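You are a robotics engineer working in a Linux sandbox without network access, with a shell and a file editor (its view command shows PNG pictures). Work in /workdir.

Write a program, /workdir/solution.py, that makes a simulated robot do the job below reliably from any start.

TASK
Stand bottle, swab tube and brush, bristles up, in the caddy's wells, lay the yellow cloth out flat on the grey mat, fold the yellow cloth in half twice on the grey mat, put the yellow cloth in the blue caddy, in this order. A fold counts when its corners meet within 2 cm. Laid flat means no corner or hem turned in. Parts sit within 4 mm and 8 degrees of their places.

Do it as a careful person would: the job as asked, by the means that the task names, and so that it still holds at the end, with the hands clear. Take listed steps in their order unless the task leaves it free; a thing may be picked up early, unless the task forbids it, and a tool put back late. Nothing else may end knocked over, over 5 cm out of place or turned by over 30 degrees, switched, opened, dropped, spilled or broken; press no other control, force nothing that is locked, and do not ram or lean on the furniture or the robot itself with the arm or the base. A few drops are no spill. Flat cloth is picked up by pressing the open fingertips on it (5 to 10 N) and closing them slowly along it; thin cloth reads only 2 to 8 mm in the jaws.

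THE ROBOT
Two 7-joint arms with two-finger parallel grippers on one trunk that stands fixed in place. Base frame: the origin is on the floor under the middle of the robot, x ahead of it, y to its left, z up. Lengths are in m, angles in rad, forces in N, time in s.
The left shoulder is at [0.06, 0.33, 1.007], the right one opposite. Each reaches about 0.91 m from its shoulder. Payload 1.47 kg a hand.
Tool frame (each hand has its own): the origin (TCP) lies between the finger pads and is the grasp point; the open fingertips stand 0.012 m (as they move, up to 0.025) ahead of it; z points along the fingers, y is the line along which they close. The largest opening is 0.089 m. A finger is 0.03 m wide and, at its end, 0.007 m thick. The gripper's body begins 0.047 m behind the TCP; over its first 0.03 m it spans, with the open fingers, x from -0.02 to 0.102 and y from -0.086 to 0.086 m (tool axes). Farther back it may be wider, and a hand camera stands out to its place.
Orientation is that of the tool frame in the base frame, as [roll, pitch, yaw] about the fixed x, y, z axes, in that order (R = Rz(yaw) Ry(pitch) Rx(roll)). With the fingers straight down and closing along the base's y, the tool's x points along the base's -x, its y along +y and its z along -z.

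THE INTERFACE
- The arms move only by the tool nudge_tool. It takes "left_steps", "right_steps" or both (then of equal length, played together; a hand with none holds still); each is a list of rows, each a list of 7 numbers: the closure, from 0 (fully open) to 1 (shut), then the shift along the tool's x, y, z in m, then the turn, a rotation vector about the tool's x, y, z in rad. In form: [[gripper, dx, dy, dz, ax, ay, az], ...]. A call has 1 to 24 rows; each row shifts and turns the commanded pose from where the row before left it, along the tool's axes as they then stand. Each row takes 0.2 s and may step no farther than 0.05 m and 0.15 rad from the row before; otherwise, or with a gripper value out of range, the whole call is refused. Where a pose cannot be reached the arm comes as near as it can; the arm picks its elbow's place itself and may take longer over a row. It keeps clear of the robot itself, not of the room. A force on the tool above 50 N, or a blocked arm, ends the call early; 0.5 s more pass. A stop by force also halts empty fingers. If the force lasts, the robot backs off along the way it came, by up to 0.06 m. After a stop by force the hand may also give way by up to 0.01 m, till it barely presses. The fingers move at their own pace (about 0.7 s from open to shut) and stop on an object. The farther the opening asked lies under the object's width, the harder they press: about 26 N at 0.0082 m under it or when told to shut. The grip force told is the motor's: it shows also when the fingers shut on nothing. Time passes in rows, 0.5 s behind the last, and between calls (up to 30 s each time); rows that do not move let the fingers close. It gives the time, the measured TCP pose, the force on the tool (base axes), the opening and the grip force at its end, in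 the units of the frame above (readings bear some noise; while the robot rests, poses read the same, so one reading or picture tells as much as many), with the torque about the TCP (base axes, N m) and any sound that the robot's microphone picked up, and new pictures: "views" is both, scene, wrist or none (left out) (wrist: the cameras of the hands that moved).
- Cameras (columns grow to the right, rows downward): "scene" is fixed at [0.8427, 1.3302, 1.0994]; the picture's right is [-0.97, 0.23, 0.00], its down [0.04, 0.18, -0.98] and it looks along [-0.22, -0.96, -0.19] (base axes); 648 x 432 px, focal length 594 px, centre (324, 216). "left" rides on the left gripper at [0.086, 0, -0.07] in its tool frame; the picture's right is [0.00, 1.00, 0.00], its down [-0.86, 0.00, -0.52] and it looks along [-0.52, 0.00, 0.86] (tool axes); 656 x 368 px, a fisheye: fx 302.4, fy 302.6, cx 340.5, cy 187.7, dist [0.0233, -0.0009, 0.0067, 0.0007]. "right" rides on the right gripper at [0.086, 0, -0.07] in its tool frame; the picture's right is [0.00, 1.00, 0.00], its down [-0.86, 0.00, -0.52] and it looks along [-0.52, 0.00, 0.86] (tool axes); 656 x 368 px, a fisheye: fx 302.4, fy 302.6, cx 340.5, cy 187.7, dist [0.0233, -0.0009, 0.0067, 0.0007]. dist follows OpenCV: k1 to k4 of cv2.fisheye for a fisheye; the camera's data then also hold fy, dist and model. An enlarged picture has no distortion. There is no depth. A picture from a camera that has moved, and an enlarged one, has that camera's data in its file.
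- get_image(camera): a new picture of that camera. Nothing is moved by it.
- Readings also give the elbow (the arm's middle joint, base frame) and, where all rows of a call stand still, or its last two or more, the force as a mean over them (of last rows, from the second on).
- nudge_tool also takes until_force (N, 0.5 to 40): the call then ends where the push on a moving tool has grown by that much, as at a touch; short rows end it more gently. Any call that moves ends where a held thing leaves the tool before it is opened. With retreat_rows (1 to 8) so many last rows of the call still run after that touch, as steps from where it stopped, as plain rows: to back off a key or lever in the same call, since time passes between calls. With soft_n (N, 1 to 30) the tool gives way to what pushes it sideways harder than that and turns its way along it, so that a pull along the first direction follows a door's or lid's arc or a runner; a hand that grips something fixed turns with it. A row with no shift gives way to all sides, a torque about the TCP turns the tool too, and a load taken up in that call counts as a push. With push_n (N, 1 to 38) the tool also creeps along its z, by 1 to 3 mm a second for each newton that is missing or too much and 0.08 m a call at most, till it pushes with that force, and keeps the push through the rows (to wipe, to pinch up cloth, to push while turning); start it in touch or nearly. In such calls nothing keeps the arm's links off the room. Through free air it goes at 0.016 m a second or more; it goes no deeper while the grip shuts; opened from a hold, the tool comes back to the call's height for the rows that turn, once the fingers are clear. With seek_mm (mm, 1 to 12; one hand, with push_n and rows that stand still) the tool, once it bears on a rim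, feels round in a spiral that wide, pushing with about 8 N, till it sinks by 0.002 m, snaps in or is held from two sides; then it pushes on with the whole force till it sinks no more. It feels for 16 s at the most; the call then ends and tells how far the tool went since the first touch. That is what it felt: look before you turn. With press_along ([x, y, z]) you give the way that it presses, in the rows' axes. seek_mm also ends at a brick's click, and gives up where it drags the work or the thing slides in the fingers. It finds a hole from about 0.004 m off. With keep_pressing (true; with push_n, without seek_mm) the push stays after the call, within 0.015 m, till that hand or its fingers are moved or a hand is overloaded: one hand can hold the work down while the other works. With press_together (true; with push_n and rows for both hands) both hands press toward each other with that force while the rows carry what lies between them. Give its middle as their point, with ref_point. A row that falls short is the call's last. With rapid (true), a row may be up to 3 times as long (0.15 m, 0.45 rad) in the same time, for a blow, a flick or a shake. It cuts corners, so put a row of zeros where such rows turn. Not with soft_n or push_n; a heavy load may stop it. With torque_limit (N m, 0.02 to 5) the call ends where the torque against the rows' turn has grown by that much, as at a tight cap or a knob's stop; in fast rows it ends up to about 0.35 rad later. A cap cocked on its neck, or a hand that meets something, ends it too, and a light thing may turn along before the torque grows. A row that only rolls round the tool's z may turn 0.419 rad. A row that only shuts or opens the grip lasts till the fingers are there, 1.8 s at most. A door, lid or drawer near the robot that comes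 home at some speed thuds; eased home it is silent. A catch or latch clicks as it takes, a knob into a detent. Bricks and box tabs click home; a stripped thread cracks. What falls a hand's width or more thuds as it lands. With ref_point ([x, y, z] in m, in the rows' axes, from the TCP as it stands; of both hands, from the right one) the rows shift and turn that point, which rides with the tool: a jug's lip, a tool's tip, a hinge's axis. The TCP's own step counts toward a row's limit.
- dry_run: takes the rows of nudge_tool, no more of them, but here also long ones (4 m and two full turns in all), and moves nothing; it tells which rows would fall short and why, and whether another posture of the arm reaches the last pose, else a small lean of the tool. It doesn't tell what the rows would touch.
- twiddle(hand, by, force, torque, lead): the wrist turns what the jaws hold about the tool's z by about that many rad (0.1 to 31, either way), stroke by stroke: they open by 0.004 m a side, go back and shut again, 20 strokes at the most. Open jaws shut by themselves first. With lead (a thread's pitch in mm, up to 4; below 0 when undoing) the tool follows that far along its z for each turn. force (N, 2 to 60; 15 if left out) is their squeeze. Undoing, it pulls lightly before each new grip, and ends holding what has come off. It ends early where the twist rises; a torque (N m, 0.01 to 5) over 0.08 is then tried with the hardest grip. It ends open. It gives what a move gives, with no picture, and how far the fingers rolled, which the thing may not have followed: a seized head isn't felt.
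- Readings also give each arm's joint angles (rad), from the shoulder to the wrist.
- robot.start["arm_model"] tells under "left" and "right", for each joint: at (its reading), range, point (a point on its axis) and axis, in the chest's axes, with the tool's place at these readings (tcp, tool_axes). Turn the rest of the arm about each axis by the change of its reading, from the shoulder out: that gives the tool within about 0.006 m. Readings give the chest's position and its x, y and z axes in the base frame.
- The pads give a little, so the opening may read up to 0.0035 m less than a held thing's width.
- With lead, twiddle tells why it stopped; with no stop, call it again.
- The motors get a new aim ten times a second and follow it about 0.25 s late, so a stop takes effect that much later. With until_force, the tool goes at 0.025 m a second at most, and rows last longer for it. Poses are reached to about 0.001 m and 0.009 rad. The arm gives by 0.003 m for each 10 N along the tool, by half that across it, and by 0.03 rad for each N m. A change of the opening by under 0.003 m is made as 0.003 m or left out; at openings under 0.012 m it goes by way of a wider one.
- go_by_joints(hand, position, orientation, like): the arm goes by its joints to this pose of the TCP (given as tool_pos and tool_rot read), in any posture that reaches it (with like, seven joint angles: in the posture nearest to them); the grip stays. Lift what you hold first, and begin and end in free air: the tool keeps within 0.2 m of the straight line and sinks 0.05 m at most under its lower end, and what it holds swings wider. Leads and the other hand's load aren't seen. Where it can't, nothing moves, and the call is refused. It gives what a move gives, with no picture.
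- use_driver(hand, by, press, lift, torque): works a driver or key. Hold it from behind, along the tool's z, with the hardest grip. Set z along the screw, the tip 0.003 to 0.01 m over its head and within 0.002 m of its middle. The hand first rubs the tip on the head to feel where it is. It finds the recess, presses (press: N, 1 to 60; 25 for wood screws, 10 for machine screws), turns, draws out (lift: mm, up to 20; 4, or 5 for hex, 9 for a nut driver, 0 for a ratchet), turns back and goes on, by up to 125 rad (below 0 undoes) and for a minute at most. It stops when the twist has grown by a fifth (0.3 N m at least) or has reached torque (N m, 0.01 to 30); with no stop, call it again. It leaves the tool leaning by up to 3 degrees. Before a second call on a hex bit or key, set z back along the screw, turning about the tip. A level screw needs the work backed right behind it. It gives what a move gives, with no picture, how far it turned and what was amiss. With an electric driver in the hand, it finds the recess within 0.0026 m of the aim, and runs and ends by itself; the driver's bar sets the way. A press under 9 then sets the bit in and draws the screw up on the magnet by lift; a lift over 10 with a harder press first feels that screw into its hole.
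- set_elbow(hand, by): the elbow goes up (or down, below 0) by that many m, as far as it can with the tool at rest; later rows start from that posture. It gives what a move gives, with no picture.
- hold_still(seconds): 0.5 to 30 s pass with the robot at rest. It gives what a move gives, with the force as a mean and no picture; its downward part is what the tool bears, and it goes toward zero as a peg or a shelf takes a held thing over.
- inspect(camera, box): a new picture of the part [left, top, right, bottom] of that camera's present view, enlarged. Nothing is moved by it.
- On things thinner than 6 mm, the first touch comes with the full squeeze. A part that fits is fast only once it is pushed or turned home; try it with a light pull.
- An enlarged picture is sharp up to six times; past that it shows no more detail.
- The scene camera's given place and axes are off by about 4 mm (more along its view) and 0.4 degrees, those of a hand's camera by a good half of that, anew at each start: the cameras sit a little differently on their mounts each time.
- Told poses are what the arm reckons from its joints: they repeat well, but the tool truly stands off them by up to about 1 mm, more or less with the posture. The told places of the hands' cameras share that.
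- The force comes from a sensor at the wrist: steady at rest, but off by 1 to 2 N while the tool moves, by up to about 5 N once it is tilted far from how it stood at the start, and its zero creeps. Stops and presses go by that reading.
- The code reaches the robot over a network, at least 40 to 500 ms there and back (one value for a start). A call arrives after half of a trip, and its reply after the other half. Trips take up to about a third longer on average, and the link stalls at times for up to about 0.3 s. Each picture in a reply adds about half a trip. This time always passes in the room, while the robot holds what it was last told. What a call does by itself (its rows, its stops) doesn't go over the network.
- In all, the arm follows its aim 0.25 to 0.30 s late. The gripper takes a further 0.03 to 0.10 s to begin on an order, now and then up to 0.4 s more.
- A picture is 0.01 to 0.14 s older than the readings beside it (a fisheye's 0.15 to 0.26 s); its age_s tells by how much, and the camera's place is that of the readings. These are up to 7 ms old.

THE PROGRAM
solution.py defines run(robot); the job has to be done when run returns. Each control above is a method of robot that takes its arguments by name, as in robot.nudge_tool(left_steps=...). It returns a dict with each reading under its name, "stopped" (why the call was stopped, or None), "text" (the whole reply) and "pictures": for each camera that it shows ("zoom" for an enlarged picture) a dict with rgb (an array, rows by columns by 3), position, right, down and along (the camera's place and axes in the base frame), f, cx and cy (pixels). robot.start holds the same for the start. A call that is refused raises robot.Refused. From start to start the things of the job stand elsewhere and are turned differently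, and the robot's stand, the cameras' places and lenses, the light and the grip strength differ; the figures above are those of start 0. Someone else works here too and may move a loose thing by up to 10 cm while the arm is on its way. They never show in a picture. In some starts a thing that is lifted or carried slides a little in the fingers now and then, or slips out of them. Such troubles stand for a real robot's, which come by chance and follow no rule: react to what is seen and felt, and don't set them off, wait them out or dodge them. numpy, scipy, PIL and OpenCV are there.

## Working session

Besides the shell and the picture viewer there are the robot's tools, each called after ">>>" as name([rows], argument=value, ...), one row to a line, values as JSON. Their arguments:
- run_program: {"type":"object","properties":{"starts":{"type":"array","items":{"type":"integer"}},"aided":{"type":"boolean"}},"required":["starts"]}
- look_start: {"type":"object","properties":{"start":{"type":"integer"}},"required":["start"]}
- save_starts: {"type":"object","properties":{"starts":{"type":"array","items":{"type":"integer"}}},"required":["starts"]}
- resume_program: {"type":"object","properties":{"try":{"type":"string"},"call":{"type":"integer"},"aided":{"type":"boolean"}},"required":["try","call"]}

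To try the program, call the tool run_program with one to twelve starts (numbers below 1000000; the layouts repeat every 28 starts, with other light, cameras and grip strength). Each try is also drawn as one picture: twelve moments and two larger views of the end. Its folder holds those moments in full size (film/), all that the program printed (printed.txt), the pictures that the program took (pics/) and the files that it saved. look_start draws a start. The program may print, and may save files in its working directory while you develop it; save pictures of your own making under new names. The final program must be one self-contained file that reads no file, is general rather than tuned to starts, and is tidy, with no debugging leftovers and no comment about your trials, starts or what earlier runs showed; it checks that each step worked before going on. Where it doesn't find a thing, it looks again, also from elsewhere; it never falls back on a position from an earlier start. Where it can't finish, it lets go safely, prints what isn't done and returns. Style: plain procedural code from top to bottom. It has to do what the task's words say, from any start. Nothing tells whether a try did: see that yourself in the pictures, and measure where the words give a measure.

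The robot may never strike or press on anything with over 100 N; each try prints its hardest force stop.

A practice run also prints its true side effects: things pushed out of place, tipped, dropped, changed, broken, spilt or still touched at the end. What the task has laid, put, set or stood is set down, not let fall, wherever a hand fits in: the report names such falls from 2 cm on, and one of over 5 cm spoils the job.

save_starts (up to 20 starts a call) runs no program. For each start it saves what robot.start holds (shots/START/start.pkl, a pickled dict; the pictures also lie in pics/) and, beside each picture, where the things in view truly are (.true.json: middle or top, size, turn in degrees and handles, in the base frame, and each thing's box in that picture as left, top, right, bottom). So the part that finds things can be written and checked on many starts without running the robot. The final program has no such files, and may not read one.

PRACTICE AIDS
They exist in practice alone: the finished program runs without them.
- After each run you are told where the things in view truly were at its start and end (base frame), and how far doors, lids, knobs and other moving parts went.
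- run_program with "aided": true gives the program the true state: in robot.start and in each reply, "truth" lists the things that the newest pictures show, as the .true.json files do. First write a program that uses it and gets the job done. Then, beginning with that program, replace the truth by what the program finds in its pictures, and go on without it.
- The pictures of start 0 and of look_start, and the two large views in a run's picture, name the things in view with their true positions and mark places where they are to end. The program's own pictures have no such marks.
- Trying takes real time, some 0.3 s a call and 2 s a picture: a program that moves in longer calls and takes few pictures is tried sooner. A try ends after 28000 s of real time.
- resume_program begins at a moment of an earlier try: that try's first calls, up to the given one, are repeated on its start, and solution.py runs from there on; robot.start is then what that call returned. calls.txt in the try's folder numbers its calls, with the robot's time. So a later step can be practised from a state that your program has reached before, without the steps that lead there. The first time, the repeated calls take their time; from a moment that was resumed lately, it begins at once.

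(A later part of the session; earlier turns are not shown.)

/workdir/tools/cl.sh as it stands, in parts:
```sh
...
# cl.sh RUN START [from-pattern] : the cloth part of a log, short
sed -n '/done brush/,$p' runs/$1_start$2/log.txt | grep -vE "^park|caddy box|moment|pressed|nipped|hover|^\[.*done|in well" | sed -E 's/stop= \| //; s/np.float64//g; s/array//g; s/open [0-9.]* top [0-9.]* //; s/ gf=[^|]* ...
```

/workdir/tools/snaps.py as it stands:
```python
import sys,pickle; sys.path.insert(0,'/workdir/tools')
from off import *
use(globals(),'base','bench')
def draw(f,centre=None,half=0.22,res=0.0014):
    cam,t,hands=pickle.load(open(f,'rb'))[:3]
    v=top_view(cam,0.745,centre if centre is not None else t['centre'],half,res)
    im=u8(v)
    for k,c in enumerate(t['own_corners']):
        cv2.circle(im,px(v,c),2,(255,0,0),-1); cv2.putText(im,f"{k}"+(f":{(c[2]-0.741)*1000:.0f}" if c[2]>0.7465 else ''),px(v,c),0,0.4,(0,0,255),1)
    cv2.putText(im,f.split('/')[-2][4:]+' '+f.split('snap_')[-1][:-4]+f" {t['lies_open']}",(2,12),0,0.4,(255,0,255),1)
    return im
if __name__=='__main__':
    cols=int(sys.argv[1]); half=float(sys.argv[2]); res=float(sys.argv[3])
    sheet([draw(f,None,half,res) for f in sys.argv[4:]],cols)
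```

```bash
cd /workdir; d=$(ls -d runs/* | tail -1); grep -vE "park|moment|pressed|nipped|hover" $d/log.txt | sed 's/open [0-9.]* //' | cut -c1-150; python3 tools/snaps.py 5 0.19 0.0012 $d/snap_*.pkl
```

```text
  @01o top 0.752 [[845,252,4],[858,-44,8],[562,-61,7],[570,219,3]] 
   flat? [0.2798 0.3002 0.3006 0.2987] dent 0.0186 skew 0.0192 margin 0.0047 [0.8, 1.1, 2.2, 4.9]
   pinched right 0.033 0.0023
   pinched left 0.033 0.0
   pinched left 0.04 0.0
   pinched left 0.052 0.002
   span 0.236 pull 2.90
  @02o top 0.756 [[590,210,5],[586,-63,12],[806,-72,3],[787,204,12]] 
   flat? [0.3    0.2521 0.282  0.2534] dent 0.0150 skew 0.0127 margin 0.0217 [1.9, 0.4, 5.2, 1.3]
  @pat2 top 0.756 [[590,210,5],[586,-63,12],[806,-72,3],[787,204,12]] 
  @03o top 0.756 [[590,210,5],[586,-63,12],[806,-72,3],[787,204,12]] 
   flat? [0.2989 0.2521 0.2806 0.2536] dent 0.0156 skew 0.0113 margin 0.0220 [1.9, 0.8, 5.5, 1.6]
   flat? [0.2989 0.2521 0.2806 0.2536] dent 0.0156 skew 0.0113 margin 0.0220 [1.9, 0.8, 5.5, 1.6]
  strokes [array([0., 2.]), array([46., -0.]), array([46., 17.]), array([2., 1.])]
  @04o top 0.756 [[633,229,5],[617,-44,12],[839,-61,3],[831,220,14]] 
   flat? [0.2985 0.2544 0.2818 0.256 ] dent 0.0165 skew 0.0101 margin 0.0145 [1.5, 0.8, 5.7, 1.5]
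   flat? [0.2985 0.2544 0.2818 0.256 ] dent 0.0165 skew 0.0101 margin 0.0145 [1.5, 0.8, 5.7, 1.5]
  strokes [array([-19.,   1.]), array([25., -1.]), array([24., 15.]), array([-19.,   1.])]
  @05o top 0.757 [[658,242,5],[638,-30,12],[860,-50,3],[857,233,17]] 
   flat? [0.2968 0.2545 0.2845 0.2542] dent 0.0151 skew 0.0098 margin 0.0010 [1.6, 1.0, 5.4, 1.6]
real 412.4113657474518
```

View /workdir/out/t.jpg

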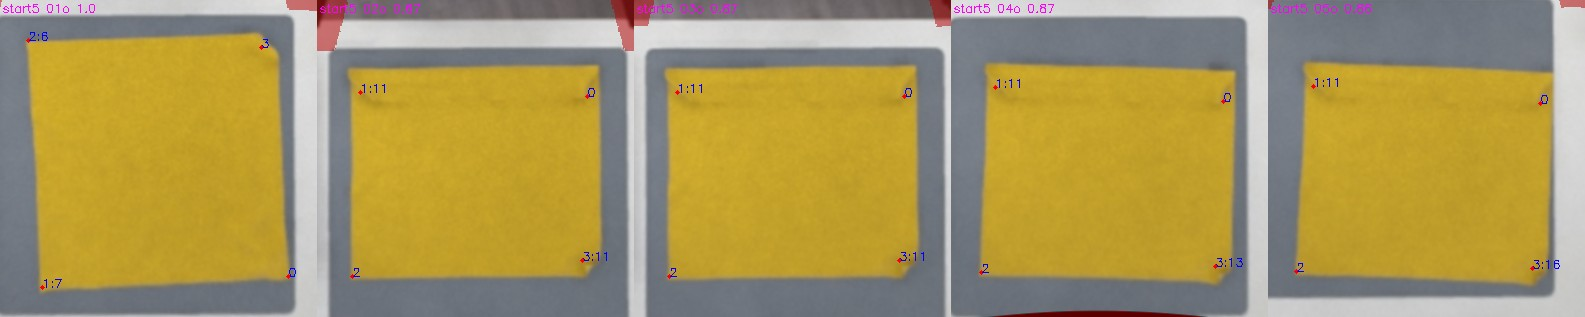

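```bash
cd /workdir; ls; ls src tools; wc -l src/*.py; cat tools/build.py
```

```text
out
pics
runs
shots
solution.py
src
start0
tools
src:
base.py
bench.py
c1.py
c10.py
c11.py
c12.py
c13.py
c14.py
c15.py
c16.py
c17.py
c18.py
c19.py
c2.py
c20.py
c3.py
c4.py
c5.py
c6.py
c7.py
c8.py
c9.py
cdev.py
cloth_move.py
cloth_see.py
d1.py
dev.py
e1.py
e2.py
e3.py
e4.py
e5.py
e6.py
e7.py
e8.py
items.py
main.py
old_cloth_move.py
old_cloth_move2.py
old_cloth_move3.py
old_cloth_move4.py
old_cloth_move5.py

tools:
badc.py
build.py
cl.sh
corn.py
f2.sh
f3.py
finger.py
geo.py
kin.py
kites.py
last.sh
lg.sh
mont.py
off.py
packets.py
snaps.py
summ.py
sv.py
t1.py
tipdata.py
zoomc.py
   327 src/base.py
   186 src/bench.py
    44 src/c1.py
    48 src/c10.py
    29 src/c11.py
    47 src/c12.py
    32 src/c13.py
    41 src/c14.py
    40 src/c15.py
    51 src/c16.py
    17 src/c17.py
    26 src/c18.py
    21 src/c19.py
    42 src/c2.py
    21 src/c20.py
    23 src/c3.py
    21 src/c4.py
    23 src/c5.py
    33 src/c6.py
    18 src/c7.py
    19 src/c8.py
    16 src/c9.py
    45 src/cdev.py
   480 src/cloth_move.py
   150 src/cloth_see.py
    12 src/d1.py
    34 src/dev.py
    26 src/e1.py
    24 src/e2.py
    16 src/e3.py
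    17 src/e4.py
    12 src/e5.py
     9 src/e6.py
    24 src/e7.py
    13 src/e8.py
   471 src/items.py
    37 src/main.py
   130 src/old_cloth_move.py
   397 src/old_cloth_move2.py
   413 src/old_cloth_move3.py
   432 src/old_cloth_move4.py
   434 src/old_cloth_move5.py
  4301 total
import sys,pickle
model=pickle.load(open('/workdir/shots/0/start.pkl','rb'))['arm_model']
out=''
for f in sys.argv[1:]:
    s=open(f'/workdir/src/{f}.py').read()
    if f=='dev': s=s.replace('%r',repr(pickle.dumps(model)),1)
    out+=s+'\n\n'
open('/workdir/solution.py','w').write(out.rstrip()+'\n')
compile(out,'solution.py','exec')
```

```bash
cd /workdir; cat src/base.py src/main.py src/d1.py
```

```text
"""Stand bottle, swab tube and brush in the caddy, then spread, fold and put away the yellow cloth."""
import cv2
import numpy as np
from scipy import ndimage, optimize
from scipy.spatial.transform import Rotation as Rot

HANDS = ("left", "right")
SIGN = {"left": 1, "right": -1}
SHOULDER = {"left": np.array([0.06, 0.33, 1.007]), "right": np.array([0.06, -0.33, 1.007])}
UP = np.array([0.0, 0.0, 1.0])
OPEN = 0.089
CAMERA = np.array([0.086, 0.0, -0.07])  # a hand camera's place in its tool frame
LOOK_TILT = 0.545  # the tool's lean at which its camera looks straight down

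NOW = {}  # the newest readings
GRIP = {}  # the closure last asked of each hand
RIG = {}  # the robot and what has been measured of its cameras
WORLD = {}  # what has been measured of the bench


class Trouble(Exception):
    """A step cannot be finished."""


# ---------------------------------------------------------------- geometry

def vec(*parts):
    return np.hstack(parts).astype(float)


def norm(v):
    return float(np.linalg.norm(v))


def unit(v):
    return np.asarray(v, float) / max(norm(v), 1e-9)


def toward(angle):
    return np.array([np.cos(angle), np.sin(angle)])


def bearing(v):
    return float(np.arctan2(v[1], v[0]))


def wrap(angle):
    return (angle + np.pi) % (2 * np.pi) - np.pi


def cross(a, b):
    return a[..., 0] * b[..., 1] - a[..., 1] * b[..., 0]


def rotv(v):
    return Rot.from_rotvec(v).as_matrix()


def lean(heading, tilt):
    """Tool axes with the camera toward heading, the fingers leaning that way by tilt and closing level."""
    return rotv([0, 0, heading]) @ rotv([0, -tilt, 0]) @ np.diag([1.0, -1.0, -1.0])


def outward(hand, xy):
    return bearing(np.asarray(xy)[:2] - SHOULDER[hand][:2])


def spare_reach(hand, p, R):
    """How far the arm is from being stretched out at this tool pose."""
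    back = p - 0.247 * R[:, 2] - SHOULDER[hand]
    return 0.649 - norm(back - 0.076 * unit(back - (back @ R[:, 2]) * R[:, 2]))


def tip_ahead(opening):
    """How far the fingertips stand ahead of the TCP."""
    return float(np.interp(opening, [0, 0.022, 0.045, 0.067, OPEN], [0.0246, 0.025, 0.0236, 0.0195, 0.0123]))


def tip_drop(R, opening):
    """How far the fingertips' lowest corner lies under the TCP."""
    return -R[2, 2] * tip_ahead(opening) + 0.015 * abs(R[2, 0])


def closure(opening):
    return 1 - opening / OPEN


def gap_to_segment(p, a, b):
    t = np.clip((p - a) @ (b - a) / max((b - a) @ (b - a), 1e-12), 0, 1)
    return np.linalg.norm(p - a - np.multiply.outer(t, b - a), axis=-1)


# ---------------------------------------------------------------- motion

def call(name, **args):
    reply = getattr(RIG["robot"], name)(**args)
    NOW.update(reply)
    return reply


def pose(hand):
    return vec(NOW[hand + "_tool_pos"]), Rot.from_euler("xyz", NOW[hand + "_tool_rot"]).as_matrix()


def width(hand):
    return NOW[hand + "_gripper_width"]


def play(rows, **options):
    """Play rows for one or both hands; returns why they were stopped, or None."""
    total = len(next(iter(rows.values())))
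    size = int(np.ceil(total / np.ceil(total / 24)))
    for k in range(0, total, size):
        part = {h + "_steps": np.array(rows[h][k:k + size], float).tolist() for h in rows}
        if call("nudge_tool", **part, **options)["stopped"]:
            break
    return NOW["stopped"]


def move(paths, step=0.045, turn=0.14, rest=0, **options):
    """Follow paths, hand -> [(position, axes), ...]; two hands pass their n-th poses together."""
    at = {h: pose(h) for h in paths}
    rows = {h: [] for h in paths}
    for k in range(max(len(path) for path in paths.values())):
        goal = {h: path[min(k, len(path) - 1)] for h, path in paths.items()}
        spin = {h: Rot.from_matrix(at[h][1].T @ goal[h][1]).as_rotvec() for h in paths}
        n = int(max(max(norm(goal[h][0] - at[h][0]) / step, norm(spin[h]) / turn) for h in paths)) + 1
        for h in paths:
            p, R = at[h]
            for _ in range(n):
                rows[h].append([GRIP[h], *(R.T @ (goal[h][0] - p) / n), *(spin[h] / n)])
                R = R @ rotv(spin[h] / n)
            at[h] = goal[h]
    for h in paths:
        rows[h] += [[GRIP[h], 0, 0, 0, 0, 0, 0]] * rest
    return play(rows, **options)


def go(hand, p, R=None, **options):
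    return move({hand: [(p, pose(hand)[1] if R is None else R)]}, **options)


def shift(hand, by, **options):
    return go(hand, pose(hand)[0] + by, **options)


def jaws(hands, to, rows=1, **options):
    """Bring the closure of one hand, or of several, to a value in so many rows."""
    steps = {}
    for h in [hands] if isinstance(hands, str) else hands:
        steps[h] = [[g, 0, 0, 0, 0, 0, 0] for g in np.linspace(GRIP[h], to, rows + 1)[1:]]
        GRIP[h] = to
    return play(steps, **options)


def within_reach(hand, p, R):
    """p, drawn toward the shoulder as far as the arm needs."""
    p = vec(p)
    while spare_reach(hand, p, R) < 0.012 and norm((p - SHOULDER[hand])[:2]) > 0.3:
        p[:2] -= 0.004 * toward(outward(hand, p))
    return p


def twist(hand, p, R):
    """How far the camera's side is turned from pointing away from the shoulder."""
    return wrap(bearing(np.cross(UP, R[:, 1])) - outward(hand, p))


def unwind(hand, p, R):
    """Go to a pose by the joints, into the plain posture: elbow up, wrist untwisted."""
    like = [-SIGN[hand] * outward(hand, p), 0.1, 0.0, 2.0, 0.0, 0.8, SIGN[hand] * twist(hand, p, R)]
    try:
        call("go_by_joints", hand=hand, position=p.tolist(), orientation=Rot.from_matrix(R).as_euler("xyz").tolist(), like=like)
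    except RIG["robot"].Refused:
        go(hand, p, R)


def travel(hand, p, R, over=0.17, **options):
    """Go to a pose by a way that keeps the TCP so far over the bench between its ends."""
    p0, R0 = pose(hand)
    z = WORLD["table"] + over
    way = [(within_reach(hand, vec(p0[:2], z), R0), R0)] if p0[2] < z - 0.005 else []
    high = within_reach(hand, vec(p[:2], max(p[2], z)), R)
    last = [(p, R)] if norm(p - high) > 0.001 else []
    if abs(twist(hand, p, R)) < 1.7 and abs(twist(hand, p, R) - twist(hand, p0, R0)) < 2.4:
        if move({hand: way + [(high, R)] + last}, **options) or norm(pose(hand)[0] - p) < 0.01:
            return NOW["stopped"]
        print('travel fell short', hand, pose(hand)[0], p, NOW[hand + "_joint angles"])  # DEV
        p0, R0 = pose(hand)
        way = [(within_reach(hand, vec(p0[:2], z), R0), R0)] if p0[2] < z - 0.005 else []
    if way:
        move({hand: way})
    unwind(hand, high, R)
    return move({hand: [(p, R)]}, **options)


def view_pose(hand, xy, height, heading=None):
    """The tool pose that puts the hand's camera so high over xy, or as near as the arm reaches."""
    R = lean(outward(hand, xy) if heading is None else heading, LOOK_TILT)
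    return within_reach(hand, vec(xy[:2], WORLD["table"] + height) - R @ CAMERA, R), R


def park_pose(hand):
    xy = vec(0.50, 0.50 if hand == "left" else -0.36)
    return vec(xy, WORLD["table"] + 0.26), lean(0, LOOK_TILT)


def park(hand, plain=False):
    """Send a hand to its own side; its arm is untwisted there if asked, or if it needs it."""
    if norm(pose(hand)[0] - park_pose(hand)[0]) > 0.02:
        travel(hand, *park_pose(hand))
    joints = NOW[hand + "_joint angles"]
    print('park', hand, joints)  # DEV
    if plain or max(abs(joints[2]), abs(joints[4]), abs(joints[6])) > 1.6:
        unwind(hand, *park_pose(hand))


def other(hand):
    return "right" if hand == "left" else "left"


def make_room(hand, xy):
    """Send the other hand away if it is near where this one is going."""
    if gap_to_segment(pose(other(hand))[0][:2], pose(hand)[0][:2], xy[:2]) < 0.36:
        park(other(hand))


# ---------------------------------------------------------------- pictures

def picture(hand):
    """A picture from a hand at rest, with the measured error of its mount taken out."""
    cam = dict(call("get_image", camera=hand)["pictures"][hand], tool=pose(hand), opening=width(hand))
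    return corrected(cam, RIG[hand])


def corrected(cam, error):
    """error: the camera's shift and turn in the tool frame and the share by which its focal length is off."""
    R = cam["tool"][1]
    turn = rotv(R @ error[3:6])
    out = dict(cam, position=cam["position"] + R @ error[:3], f=cam["f"] * (1 + error[6]), fy=cam["fy"] * (1 + error[6]))
    out.update({k: turn @ cam[k] for k in ("right", "down", "along")})
    return out


def look(hand, xy, height, heading=None):
    make_room(hand, xy)
    GRIP[hand] = 0.0
    travel(hand, *view_pose(hand, xy, height, heading), over=min(0.17, height - 0.104), rest=2)
    return picture(hand)


def project(cam, points):
    d = np.asarray(points, float) - cam["position"]
    x, y, z = d @ cam["right"], d @ cam["down"], d @ cam["along"]
    r = np.hypot(x, y)
    a = np.arctan2(r, z)
    s = a * np.polyval([*cam["dist"][::-1], 1], a * a) / np.maximum(r, 1e-9)
    return np.stack([cam["cx"] + cam["f"] * x * s, cam["cy"] + cam["fy"] * y * s], -1)


def clear_view(cam):
    """The pixels that the hand's own fingers do not hide."""
    mask = np.ones(cam["rgb"].shape[:2], np.uint8)
    p, R = cam["tool"]
    half, tip = cam["opening"] / 2, tip_ahead(cam["opening"])
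    for side in (-1, 1):
        for x, y0, y1, z0, z1 in ((0.017, -0.002, 0.01, tip - 0.03, tip + 0.002), (0.018, -0.002, 0.016, tip - 0.06, tip - 0.022),
                                  (0.022, -0.002, 0.04, tip - 0.09, tip - 0.045)):
            box = np.array([[a, side * (half + b), c] for a in (-x, x) for b in (y0, y1) for c in (z0, z1)])
            cv2.fillConvexPoly(mask, cv2.convexHull(project(cam, p + box @ R.T).astype(np.int32)), 0)
    v, u = np.indices(mask.shape)
    mask[np.hypot(u - cam["cx"], v - cam["cy"]) > 1.08 * cam["f"]] = 0
    return mask


def balanced(cam):
    """The picture scaled so that the white bench reads about 1 in each colour."""
    rgb = cv2.GaussianBlur(cam["rgb"], (0, 0), 0.6).astype(np.float32)
    flat = rgb[::3, ::3].reshape(-1, 3)
    pale = flat[flat.min(1) > 0.68 * flat.max(1)]
    return rgb / pale[pale.sum(1) >= np.percentile(pale.sum(1), 85)].mean(0)


def top_view(cam, z, centre, half, res):
    """The picture as a map of the level plane at z: rows go along x, columns along y."""
    half = np.broadcast_to(half, 2)
    origin = np.asarray(centre)[:2] - half
    X, Y = np.meshgrid(*(origin[i] + res * np.arange(int(2 * half[i] / res) + 1) for i in range(2)), indexing="ij")
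    uv = project(cam, np.dstack([X, Y, np.full_like(X, z)])).astype(np.float32)
    rgb = cv2.remap(balanced(cam), uv, None, cv2.INTER_LINEAR)
    seen = cv2.remap(clear_view(cam), uv, None, cv2.INTER_NEAREST) > 0
    return {"rgb": rgb, "seen": seen, "origin": origin, "res": res, "z": z, "eye": cam["position"]}


def places(view, mask):
    return view["origin"] + view["res"] * np.argwhere(mask)


def sample(view, layer, xy):
    index = np.moveaxis((np.asarray(xy) - view["origin"]) / view["res"], -1, 0)
    return ndimage.map_coordinates(np.asarray(layer, np.float32), index, order=1)


def coloured(view, colour):
    hue, sat, val = cv2.split(cv2.cvtColor(view["rgb"], cv2.COLOR_RGB2HSV))
    mid, span, least = {"red": (0, 16, 0.4), "brown": (32, 16, 0.3), "yellow": (45, 17, 0.3), "cloth": (48, 8, 0.62),
                        "green": (135, 35, 0.25), "blue": (220, 22, 0.35)}[colour]
    return view["seen"] & (np.abs((hue - mid + 180) % 360 - 180) < span) & (sat > least) & (val > 0.1)


def patches(view, mask, least):
    """The connected parts of a mask that cover at least so many square metres, largest first."""
    labels, count = ndimage.label(mask)
    areas = np.bincount(labels.ravel(), minlength=count + 1)[1:] * view["res"] ** 2
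    return [labels == k + 1 for k in np.argsort(-areas) if areas[k] >= least]


def opened(view, mask, size):
    n = 2 * int(size / view["res"] / 2) + 1
    return cv2.morphologyEx(mask.astype(np.uint8), cv2.MORPH_OPEN, cv2.getStructuringElement(cv2.MORPH_ELLIPSE, (n, n))) > 0


def box_of(points):
    """Middle, direction of the long side, length and breadth of the least rectangle round points."""
    c = cv2.boxPoints(cv2.minAreaRect((points * 1000).astype(np.float32))).astype(float) / 1000
    a, b = sorted((c[1] - c[0], c[2] - c[1]), key=norm, reverse=True)
    return c.mean(0), unit(a), norm(a), norm(b)
# ---------------------------------------------------------------- the job

def let_go_of_all():
    """Set down whatever a hand still holds and take both hands clear."""
    for hand in HANDS:
        if GRIP[hand] == 1 and width(hand) > 0.01:
            set_down(hand, "bottle")
    if "wells" in WORLD:
        put_down()
    for hand in HANDS:
        park(hand)


def run(robot):
    RIG.update(robot=robot, left=np.zeros(7), right=np.zeros(7))
    NOW.update(robot.start)
    GRIP.update(left=0.0, right=0.0)
    WORLD.update(table=0.74, table_doubt=0.01, done=[], things={}, heap=np.zeros((0, 4)))
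    dev_setup(robot)  # DEV
    try:
        get_ready()
        for name in ITEMS:
            put_away(name)
            show('done ' + name)  # DEV
        put_cloth_away()
        WORLD["done"].append("yellow cloth")
        find_wells_again()
        for name in ITEMS:
            if not in_well(name):
                WORLD["done"].remove(name)
                put_away(name)
    except (Trouble, robot.Refused) as trouble:
        print("Stopped:", trouble)
    let_go_of_all()
    left_over = [name for name in [*ITEMS, "yellow cloth"] if name not in WORLD["done"]]
    print("Not put away: " + ", ".join(left_over) if left_over else "All is in the caddy.")
    dev_end()  # DEV
def dev_setup(robot):
    VAR.update(t0=_tm.time(), limit=800, ruffle=0.075, pat=0.012)
    VAR['short']=(0.012,0.016,0.019)[int(robot.start['pictures']['scene']['rgb'].sum())%3]
    print(VAR)

def dev_end():
    cl('end'); print('real', _tm.time()-VAR['t0'], 'sim', NOW['time'])

_find_cloth=find_cloth
def find_cloth():
    if NOW['time']>VAR['limit']: raise Trouble('dev limit')
    return _find_cloth()
```

```bash
cd /workdir; cat src/cloth_see.py; sed -n 1,250p src/cloth_move.py
```

```text
# ---------------------------------------------------------------- seeing the cloth

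SIDE = 0.298
PITCH = 0.002  # the spacing of the points of an outline
SURE = 2.4  # the doubt below which a tip is taken for a true corner


def see_cloth(cam, centre, half, res=0.001, rise=0.003):
    """The cloth in a top view: its mask, and its outline as evenly spaced points that run anticlockwise; or None."""
    view = top_view(cam, WORLD["table"] + rise, centre, half, res)
    red, green, blue = cv2.split(view["rgb"])
    yellow = (np.minimum(red, green) - blue) / np.maximum(np.maximum(red, green), 0.05)
    x = view["origin"][0] + res * np.arange(len(red))[:, None]
    mask = view["seen"] & (yellow > np.where(x < WORLD["edge"], 0.5, 0.34)) & (red > 0.08) & (green < 1.1 * red)
    mask |= ~opened(view, ~mask, 0.014) & view["seen"] & (yellow > 0.12)  # the sheen on a crest is pale
    found = [m for m in patches(view, opened(view, mask, 0.003), 0.0006) if np.percentile(yellow[m], 70) > 0.5]
    if not found:
        return None
    mask = ndimage.binary_fill_holes(found[0])
    line = max(cv2.findContours(mask.astype(np.uint8), cv2.RETR_EXTERNAL, cv2.CHAIN_APPROX_NONE)[0], key=len)[:, 0, ::-1]
    line = view["origin"] + res * ndimage.gaussian_filter1d(line.astype(float), 1.2, axis=0, mode="wrap")
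    if cross(line, np.roll(line, -1, 0)).sum() < 0:
        line = line[::-1]
    run = np.cumsum(np.linalg.norm(line - np.roll(line, 1, 0), axis=1))
    line = np.column_stack([np.interp(np.arange(0, run[-1], PITCH), run, line[:, i], period=run[-1]) for i in range(2)])
    free = sample(view, ndimage.binary_erosion(view["seen"], iterations=3), line) > 0.9
    view.update(mask=mask, line=line, free=free, area=mask.sum() * res ** 2, middle=places(view, mask).mean(0))
    return view


def fit_line(points):
    """Middle and direction (from the first point on) of the line through points, and their scatter about it."""
    middle = points.mean(0)
    _, size, axes = np.linalg.svd(points - middle, full_matrices=False)
    return middle, axes[0] * np.sign(axes[0] @ (points[-1] - points[0])), size[1] / np.sqrt(len(points))


def meet(a, u, b, v):
    return a + u * cross(b - a, v) / cross(u, v)


def tips(view):
    """The outline's jutting points; doubt is low where one looks like a true corner that lies flat."""
    line, count = view["line"], len(view["line"])
    back, on = np.roll(line, 9, 0) - line, np.roll(line, -9, 0) - line
    angle = np.arctan2(cross(on, back), (on * back).sum(1)) % (2 * np.pi)
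    shade = cv2.GaussianBlur(np.log(view["rgb"][..., 0] + 0.03), (0, 0), 0.0015 / view["res"])
    found = []
    for i in np.flatnonzero((angle == ndimage.minimum_filter1d(angle, 19, mode="wrap")) & (angle < 2.55)):
        arms = [(i + side * np.arange(3, 22)) % count for side in (-1, 1)]
        if not view["free"][np.hstack([arm[:12] for arm in arms])].all():
            continue
        (a, u, rough_a), (b, v, rough_b) = (fit_line(line[arm[view["free"][arm]]]) for arm in arms)
        spread, inward = np.arctan2(cross(v, u), u @ v) % (2 * np.pi), unit(u + v)
        if spread > 2.7:
            continue
        blunt = norm(meet(a, u, b, v) - line[i]) if spread > 0.3 else 0.02
        patch = line[i] + np.array([r * toward(bearing(inward) + t * spread) for r in np.linspace(0.012, 0.045, 8) for t in np.linspace(-0.33, 0.33, 7)])
        parts = [abs(spread - np.pi / 2) / 0.2, max(blunt - 0.002, 0) / 0.003, (rough_a + rough_b) / 0.0012, sample(view, shade, patch).std() / 0.04]
        found.append({"at": meet(a, u, b, v) if blunt < 0.004 else line[i], "inward": inward, "doubt": sum(parts), "index": i,
                      "parts": np.array(parts),  # DEV
                      })
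    return found


def find_cloth():
    """The whole cloth from high above, looking where it was last and then all over the bench."""
    xy = WORLD["cloth"]
    views = [(hand, *v) for pair in zip(*map(survey_poses, HANDS)) for hand, v in zip(HANDS, pair)]
    for wide in [None, None, *views]:
        view = see_cloth(look(*wide), *BENCH, 0.003) if wide else {"middle": xy}
        for _ in range(3):
            if view is None:
                break
            xy = view["middle"]
            view = see_cloth(look("left" if xy[1] > on_mat(0, 0.12)[1] else "right", xy - vec(0.115, 0), 0.45, 0.0), xy, 0.34)
            if view is not None and (view["free"].all() or norm(view["middle"] - xy) < 0.02):
                WORLD["cloth"] = view["middle"]
                view["tips"] = tips(view)
                return view
    raise Trouble("the yellow cloth was not found")


def fit_square(view):
    """Middle and turn of the cloth-sized square on whose sides most of the outline lies."""
    line, offsets, best = view["line"] - view["middle"], np.arange(-0.06, 0.06, 0.0015), (-np.inf, None)
    for turn in WORLD["mat"][2] + np.arange(-np.pi / 4, np.pi / 4, 0.012):
        axes = toward(turn + vec(0, np.pi / 2)).T
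        beyond = np.abs((line @ axes.T)[..., None] - offsets) - SIDE / 2
        score = (np.exp(-(beyond / 0.004) ** 2) - (beyond > 0.008)).sum(0)
        if score.max(1).sum() > best[0]:
            best = (score.max(1).sum(), vec(view["middle"] + offsets[score.argmax(1)] @ axes, turn))
    return best[1]


def corners_of(square):
    """The near right, far right, far left and near left corner of a cloth-sized square."""
    ways = toward(square[2] + np.pi / 4 * vec(-3, -1, 1, 3)).T
    return [{"at": square[:2] + SIDE / np.sqrt(2) * way, "inward": -way} for way in ways]


def tip_near(found, corner, within):
    """The tip that best passes for a corner which is expected about there, or None."""
    near = [t for t in found if norm(t["at"] - corner["at"]) < within and t["inward"] @ corner["inward"] > 0.6]
    return min(near, key=lambda t: norm(t["at"] - corner["at"]) + 0.003 * t["doubt"], default=None)


def margin_on_mat(points):
    axes = toward(WORLD["mat"][2] + vec(0, np.pi / 2))
    return MAT / 2 - np.abs((points - on_mat(0, 0)) @ axes).max()


def lies_flat(view, corners):
    """Whether the cloth is on the mat with four flat corners and four straight hems of full length."""
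    if None in corners:
        return False
    at = np.array([t["at"] for t in corners])
    sides = np.linalg.norm(at - np.roll(at, 1, 0), axis=1)
    dent = np.min([gap_to_segment(view["line"], at[k - 1], at[k]) for k in range(4)], 0).max()
    skew = abs(norm(at[0] - at[2]) - norm(at[1] - at[3]))
    print('   flat?', sides, f'dent {dent:.4f} skew {skew:.4f} margin {margin_on_mat(at):.4f}', [round(float(t["doubt"]), 1) for t in corners])  # DEV
    return (np.abs(sides - SIDE).max() < 0.01 and dent < 0.007 and skew < 0.016 and margin_on_mat(view["line"]) > 0.004
            and max(t["doubt"] for t in corners) < 4.5 and view["area"] > 0.955 * SIDE ** 2)


def folded_box(view):
    """The folded cloth as its middle, the directions ahead and to the left along its sides, and its size along these."""
    middle, way, length, breadth = box_of(view["line"])
    if abs(way[1]) < abs(way[0]):
        way, length, breadth = way[::-1] * [-1, 1], breadth, length
    left = way * np.sign(way[1])
    return middle, vec(left[1], -left[0]), left, vec(breadth, length)


def ruffle(view):
    """The sharpest change of shade well inside the outline; rucks and creases make it large."""
    inside = ndimage.distance_transform_edt(view["mask"]) * view["res"]
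    weight = (inside > 0.003).astype(np.float32)
    shade = np.log(view["rgb"][..., 0] + 0.03) * weight
    fine, coarse = (cv2.GaussianBlur(shade, (0, 0), blur / view["res"]) / np.maximum(cv2.GaussianBlur(weight, (0, 0), blur / view["res"]), 0.001)
                    for blur in (0.0015, 0.006))
    return np.abs(fine - coarse)[inside > 0.025].max(initial=0)


def lies_folded(view, folds):
    """Whether the cloth looks folded in half so many times, its top smooth and no layer standing out."""
    size = folded_box(view)[3]
    over = size - vec(SIDE / 2, SIDE / folds)
    print('   folded?', folds, over, round(view["area"] / size.prod(), 3), f'ruffle {ruffle(view):.3f}')  # DEV
    return -0.02 < over.min() and over.max() < 0.02 and view["area"] > 0.9 * size.prod() and ruffle(view) < VAR['ruffle']
# ---------------------------------------------------------------- taking hold of the cloth

OFF = 0.005  # how far beyond the cloth's edge the outer finger comes down
DEPTH = 0.033  # how far inside that edge the inner finger does


def holds_cloth(hand):
    return GRIP[hand] == 1 and width(hand) > 0.0009


def fingertips(hand):
    p, R = pose(hand)
    return p + tip_ahead(width(hand)) * R[:, 2]


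def heading_of(hand):
    return outward(hand, pose(hand)[0]) + twist(hand, *pose(hand))


def touch_pose(hand, xy, heading, opening, roll=np.eye(3), least=0.0):
    """The least leaning tool pose that has the fingertips on the bench about xy and the hand clear, or None."""
    for tilt in np.arange(least, least + 0.8, 0.025) * np.sign(np.cos(heading - outward(hand, xy))):
        R = roll @ lean(heading, tilt)
        touch = tip_ahead(opening) * R[:, 2] - np.clip(0.08 * tilt, -0.012, 0.012) * R[:, 0]
        p = vec(xy - touch[:2], WORLD["table"] + 0.002 + tip_drop(R, opening))
        if spare_reach(hand, p + 0.05 * UP, R) > 0.005:
            free = abs(twist(hand, p, R)) < 2.7 and xy[0] > WORLD["edge"] + 0.02 and clearance(p, R, opening, obstacles(None)) > 0.004
            return (p, R) if free else None
    return None


def step_roll(edge, gap):
    """The roll that keeps the outer finger on the mat while the inner one, so far from it, stands on an edge's layers."""
    return rotv(edge.get("thick", 0) / (max(gap, 0.016) + 0.007) * np.cross(vec(edge["inward"], 0), UP))


def pinch_pose(hand, edge, side, depth=DEPTH):
    """The pose for pinching an edge or corner along its inward line, the camera on the given side of that line."""
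    xy, heading = edge["at"] + (depth - OFF) / 2 * edge["inward"], bearing(edge["inward"]) + side * np.pi / 2
    return touch_pose(hand, xy, heading, depth + OFF, step_roll(edge, depth + OFF), edge.get("tilt", 0.0))


def glide(by, to, rows, **options):
    """Shift hands, hand -> vector, while their closure goes to a value."""
    steps = {h: [[g, *(by[h] @ pose(h)[1] / rows), 0, 0, 0] for g in np.linspace(GRIP[h], to, rows + 1)[1:]] for h in by}
    GRIP.update(dict.fromkeys(by, to))
    return play(steps, **options)


def touch_down(hand, p, R):
    """Come down from just above a pose till the fingertips bear on the bench."""
    move({hand: [(vec(p[:2], pose(hand)[0][2]), R), (p + 0.02 * UP, R)]}, step=0.015)
    go(hand, p - 0.008 * UP, R, step=0.005, until_force=3)


def lift(hands):
    move({h: [(within_reach(h, pose(h)[0] + 0.06 * UP, pose(h)[1]), pose(h)[1])] for h in hands}, step=0.015)


def hover(hand, p, R):
    """Go over a pose with open fingers and look at the cloth from there."""
    if not holds_cloth(other(hand)):
        make_room(hand, p)
    GRIP[hand] = 0.0
    low = norm(pose(hand)[0] - p) < 0.08
    travel(hand, p + 0.05 * UP, R, over=0.05 if low else 0.17, rest=2)
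    return see_cloth(picture(hand), p, 0.12, 0.0006)


def nip(grips, edge, opening):
    """Press the fingertips down about an edge, hand -> pose, and push it toward the inner fingers, which stay where they are."""
    gaps, rows = np.linspace(opening, 0, int(opening / 0.0045) + 1), {}
    for hand, (p, R) in grips.items():
        unrolled = step_roll(edge, opening).T @ R
        inner = [step_roll(edge, gap) @ (vec(gap / 2 * edge["inward"], 0) + tip_ahead(opening) * unrolled[:, 2]) for gap in gaps]
        poses = [(p + inner[0] - finger, step_roll(edge, gap) @ unrolled) for gap, finger in zip(gaps, inner)]
        rows[hand] = [[closure(gap), *((p1 - p0) @ R0), *Rot.from_matrix(R0.T @ R1).as_rotvec()] for gap, (p0, R0), (p1, R1) in zip(gaps[1:], poses, poses[1:])]
        GRIP[hand] = closure(opening)
        touch_down(hand, p, R)
    press = {"push_n": 7, "press_along": unit(sum(-UP @ R for _, R in grips.values())).tolist()}
    jaws(list(grips), closure(opening), rows=2, **press)
    for hand in grips: show('pressed', hand); print('    moment', NOW[hand + '_moment'], 'tipz', round(fingertips(hand)[2], 4))  # DEV
    GRIP.update(dict.fromkeys(grips, 1.0))
    play(rows, **press)
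    for hand in grips: show('nipped', hand); print('    moment', NOW[hand + '_moment'], 'tipz', round(fingertips(hand)[2], 4))  # DEV


def pinch(hand, edge, side, depths):
    """Pinch up the cloth at an edge or corner, deeper at each try; returns the depth that held, or None."""
    for depth in depths:
        grip = pinch_pose(hand, edge, side, depth)
        view = grip and hover(hand, *grip)
        if view is None:
            return None
        if "doubt" in edge:
            tip = tip_near(tips(view), edge, 0.02)
            seen = view["line"][np.argmin(np.linalg.norm(view["line"] - edge["at"], axis=1))] if tip is None else tip["at"]
        else:
            line = edge["at"] + np.outer(np.arange(-0.03, 0.03, 0.0005), edge["inward"])
            inside = sample(view, view["mask"], line) > 0.5
            seen = edge["at"] if inside.all() else line[np.argmax(inside)]
        print('   hover', hand, edge["at"], seen - edge["at"], round(np.arccos(min(1,-grip[1][2, 2])), 2))  # DEV
        edge, moved = dict(edge, at=seen), norm(seen - edge["at"])
        grip = pinch_pose(hand, edge, side, depth)
        if grip is None or moved > 0.02:
            return None
        nip({hand: grip}, edge, depth + OFF)
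        shift(hand, 0.008 * UP, rest=1)
        print('   pinched', hand, depth, width(hand))  # DEV
        if width(hand) > 0.0015:
            return depth
        release([hand])
    return None


def release(hands, aside=0.018):
    """Open the hands, each gliding outward so that its inner finger does not push the cloth, and lift them."""
    ways = {h: unit(pose(h)[1][:2, 1]) for h in hands}
    glide({h: vec(aside * way * np.sign(way @ (pose(h)[0][:2] - on_mat(0, 0))), 0) for h, way in ways.items()}, closure(0.036), 4)
    lift(hands)


def withdraw():
    """Open both hands, which lean far over, and draw the fingers back out of the cloth."""
    jaws(HANDS, closure(0.034), rows=4)
    move({h: [(pose(h)[0] - 0.045 * pose(h)[1][:, 2], pose(h)[1])] for h in HANDS}, step=0.01)
    lift(HANDS)


def tip_pose(xy, height, R):
    """The tool pose that has the lowest corner of the shut fingertips so high over the mat at xy."""
    return vec(xy - tip_ahead(0) * R[:2, 2], WORLD["table"] + 0.002 + height + tip_drop(R, 0)), R


def hold_pose(hand, xy, height, heading, tilt=0.0, roll=np.eye(3)):
    """Likewise, for a tool that leans toward heading by tilt, is rolled so, and leans from the shoulder as much as the arm needs."""
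    axis = vec(toward(outward(hand, xy) - np.pi / 2), 0)
    for angle in np.arange(0, 1.3, 0.03):
        p, R = tip_pose(xy, height, roll @ rotv(angle * axis) @ lean(heading, tilt))
        if spare_reach(hand, p, R) > 0.02:
            break
    return within_reach(hand, p, R), R


def draw(steps, step=0.022, rest=0):
    """Move hands that hold the cloth through steps, each hand -> pose; False if one lost it or did not arrive."""
    hands = list(steps[0])
    move({h: [s[h] for s in steps] for h in hands}, step=step, turn=0.12, rest=rest)
    if not all(holds_cloth(h) and norm(pose(h)[0] - steps[-1][h][0]) < 0.015 for h in hands): show('DRAW FAILED'); print('   ', [(NOW[h + "_joint angles"], steps[-1][h][0]) for h in hands], NOW['text'][:400])  # DEV
    return all(holds_cloth(h) and norm(pose(h)[0] - steps[-1][h][0]) < 0.015 for h in hands)


def put_down():
    """Let go of whatever the hands still hold, after drawing it down on to the mat if it hangs."""
    shut, hands = [h for h in HANDS if GRIP[h] == 1], [h for h in HANDS if holds_cloth(h)]
    if any(fingertips(h)[2] > WORLD["table"] + 0.045 for h in hands):
        height = min(fingertips(h)[2] for h in hands) - WORLD["table"]
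        spots = ((0.09, max(height, 0.12), 0.5), (0.09, 0.015, 0))
        if len(hands) == 1:
            shut, GRIP[other(hands[0])] = hands, 0.0
            park(other(hands[0]))
            spots = ((-0.06, max(height, 0.25), 0.5), (0.04, 0.1, 0.2), (0.14, 0.015, 0))
        draw([{h: hold_pose(h, on_mat(-0.04, SIGN[h] * y if h == "left" or len(hands) == 2 else y), z, share * heading_of(h)) for h in hands} for y, z, share in spots])
        WORLD["cloth"] = on_mat(0, 0)
    if shut:
        release(shut)


# ---------------------------------------------------------------- laying the cloth out

def trail():
    """Hang the cloth from the left hand and draw it out over the mat, so that its hems run straight from the hand."""
    start, way, first = fingertips("left")[:2], toward(1.35), on_mat(-0.06, -0.175)
    spots = [(start + 0.3 * (on_mat(0, 0) - start), 0.28), (on_mat(-0.06, 0), 0.44), (first, 0.44)]
    spots += [(first + run * way, height) for run, height in ((0.02, 0.385), (0.14, 0.24), (0.27, 0.11), (0.41, 0.02), (0.395, 0.01))]
    headings = np.full(len(spots), bearing(way) - np.pi / 2)
    headings[0] = (headings[0] + heading_of("left")) / 2
    WORLD["cloth"] = on_mat(0, 0)
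    return draw([{"left": hold_pose("left", xy, height, heading)} for (xy, height), heading in zip(spots, headings)], 0.025)


def lay_out(away, over=False):
    """Hang the cloth taut from both hands and lay it on the mat, the held edge ending on the near side or, with away, the far side.

    With over, an edge that is held as for the far side goes to the near side, which turns the cloth over.
    """
    ahead, turn = 1 if away else -1, WORLD["mat"][2]
    middle, across = (fingertips("left") + fingertips("right"))[:2] / 2, (fingertips("left") - fingertips("right"))[:2]
    span, askew = norm(across) - 0.002, wrap(bearing(across) - turn - np.pi / 2)
    headings = {h: turn - ahead * SIGN[h] * np.pi / 4 for h in HANDS}
    twists = {h: heading_of(h) - headings[h] for h in HANDS}

    def both(xy, height, apart, share=0.0, tilt=0.0):
        half, roll = apart / 2 * toward(turn + np.pi / 2 + share * askew), rotv(vec(tilt * toward(turn - np.pi / 2), 0))
        poses = {h: hold_pose(h, xy + SIGN[h] * half, height, headings[h] + share * twists[h], 0, roll) for h in HANDS}
        return poses if min(spare_reach(h, *poses[h]) for h in HANDS) > 0.018 else both(xy - vec(0.004, 0), height, apart, share, tilt)

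    def pull():
        return (NOW["right_ft_force"][1] - NOW["left_ft_force"][1]) / 2

    WORLD["cloth"], hang = on_mat(0, 0), on_mat(-0.04, -0.01)
    rise = [both(middle + t * (hang - middle), 0.04 + 0.31 * t, span - 0.012 * np.sqrt(t), 1 - t) for t in np.linspace(0.1, 1, 6)]
    if not draw(rise, rest=3):
        return
    slack, span, widest = pull(), span - 0.012, SIDE - 0.044 if span < SIDE - 0.04 else span + 0.015
    while pull() - slack < 1.2 and span < widest:
        span += 0.006
        if not draw([both(hang, 0.35, span)], rest=3):
            return
    print(f'   span {span:.3f} pull {pull() - slack:.2f}')  # DEV
    span -= 0.004 if pull() - slack > 1.2 else 0.001
    ahead = -ahead if over else ahead
    end, aside = ahead * (SIDE / 2 - 0.023) - 0.006, np.clip(2 * (span - 0.255), 0, 0.07) - 0.004
    way = ((0.29, 0.32, 0), (0.29, 0.275, 0), (0.245, 0.23, 0), (0.16, 0.145, 0), (0.07, 0.065, 0), (-0.004, 0.02, 0), (0, 0.018, 0.002))
    laid = draw([both(on_mat(end - ahead * back, aside), max(height, 0.028 * over), span - loose, 0, over * (0.8 - back / 0.36)) for back, height, loose in way], 0.02)
    if laid and over:
        hand_view('down', 'left'); hand_view('down', 'right')  # DEV
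        withdraw()


def easy_side(hand, edge, side):
    """The side for the camera at which a hand can pinch there, the given one if possible; or None."""
    return next((s for s in (side, -side) if pinch_pose(hand, edge, s)), None)


def one_hem(view, a, b):
    """Whether two tips pass for the ends of one hem: both look like corners, or one does and the outline runs straight to the other."""
    if not 0.2 < norm(a["at"] - b["at"]) < SIDE + 0.014:
        return False
    line = np.roll(view["line"], -a["index"], 0)
    bulge = min(gap_to_segment(part, a["at"], b["at"]).max() for part in np.split(line, [(b["index"] - a["index"]) % len(line)]))
    return max(a["doubt"], b["doubt"]) < 3 or min(a["doubt"], b["doubt"]) < SURE and bulge < 0.012


def spread_by_two(view):
    """Lay the cloth anew by the two ends of a hem; False if there is no such pair."""
    pairs = []
    for a in view["tips"]:
        for b in view["tips"]:
            across = a["at"] - b["at"]
            turns = [cross(unit(across), t["inward"]) for t in (a, b)]
            if unit(across)[1] > 0.55 and turns[0] * turns[1] > 0 and one_hem(view, a, b) and pinch_pose("left", a, 1) and pinch_pose("right", b, -1):
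                pairs.append((a["doubt"] + b["doubt"] - 60 * norm(across) + (turns[0] > 0), a, b, turns[0] > 0))
    if pairs:
        _, a, b, away = min(pairs, key=lambda pair: pair[0])
        print('  pair', a["at"], b["at"], round(a["doubt"], 1), round(b["doubt"], 1), away)  # DEV
        if pinch("right", b, -1, (DEPTH, 0.04, 0.052)) and pinch("left", a, 1, (DEPTH, 0.04, 0.052)):
            lay_out(away)
    return bool(pairs)
```

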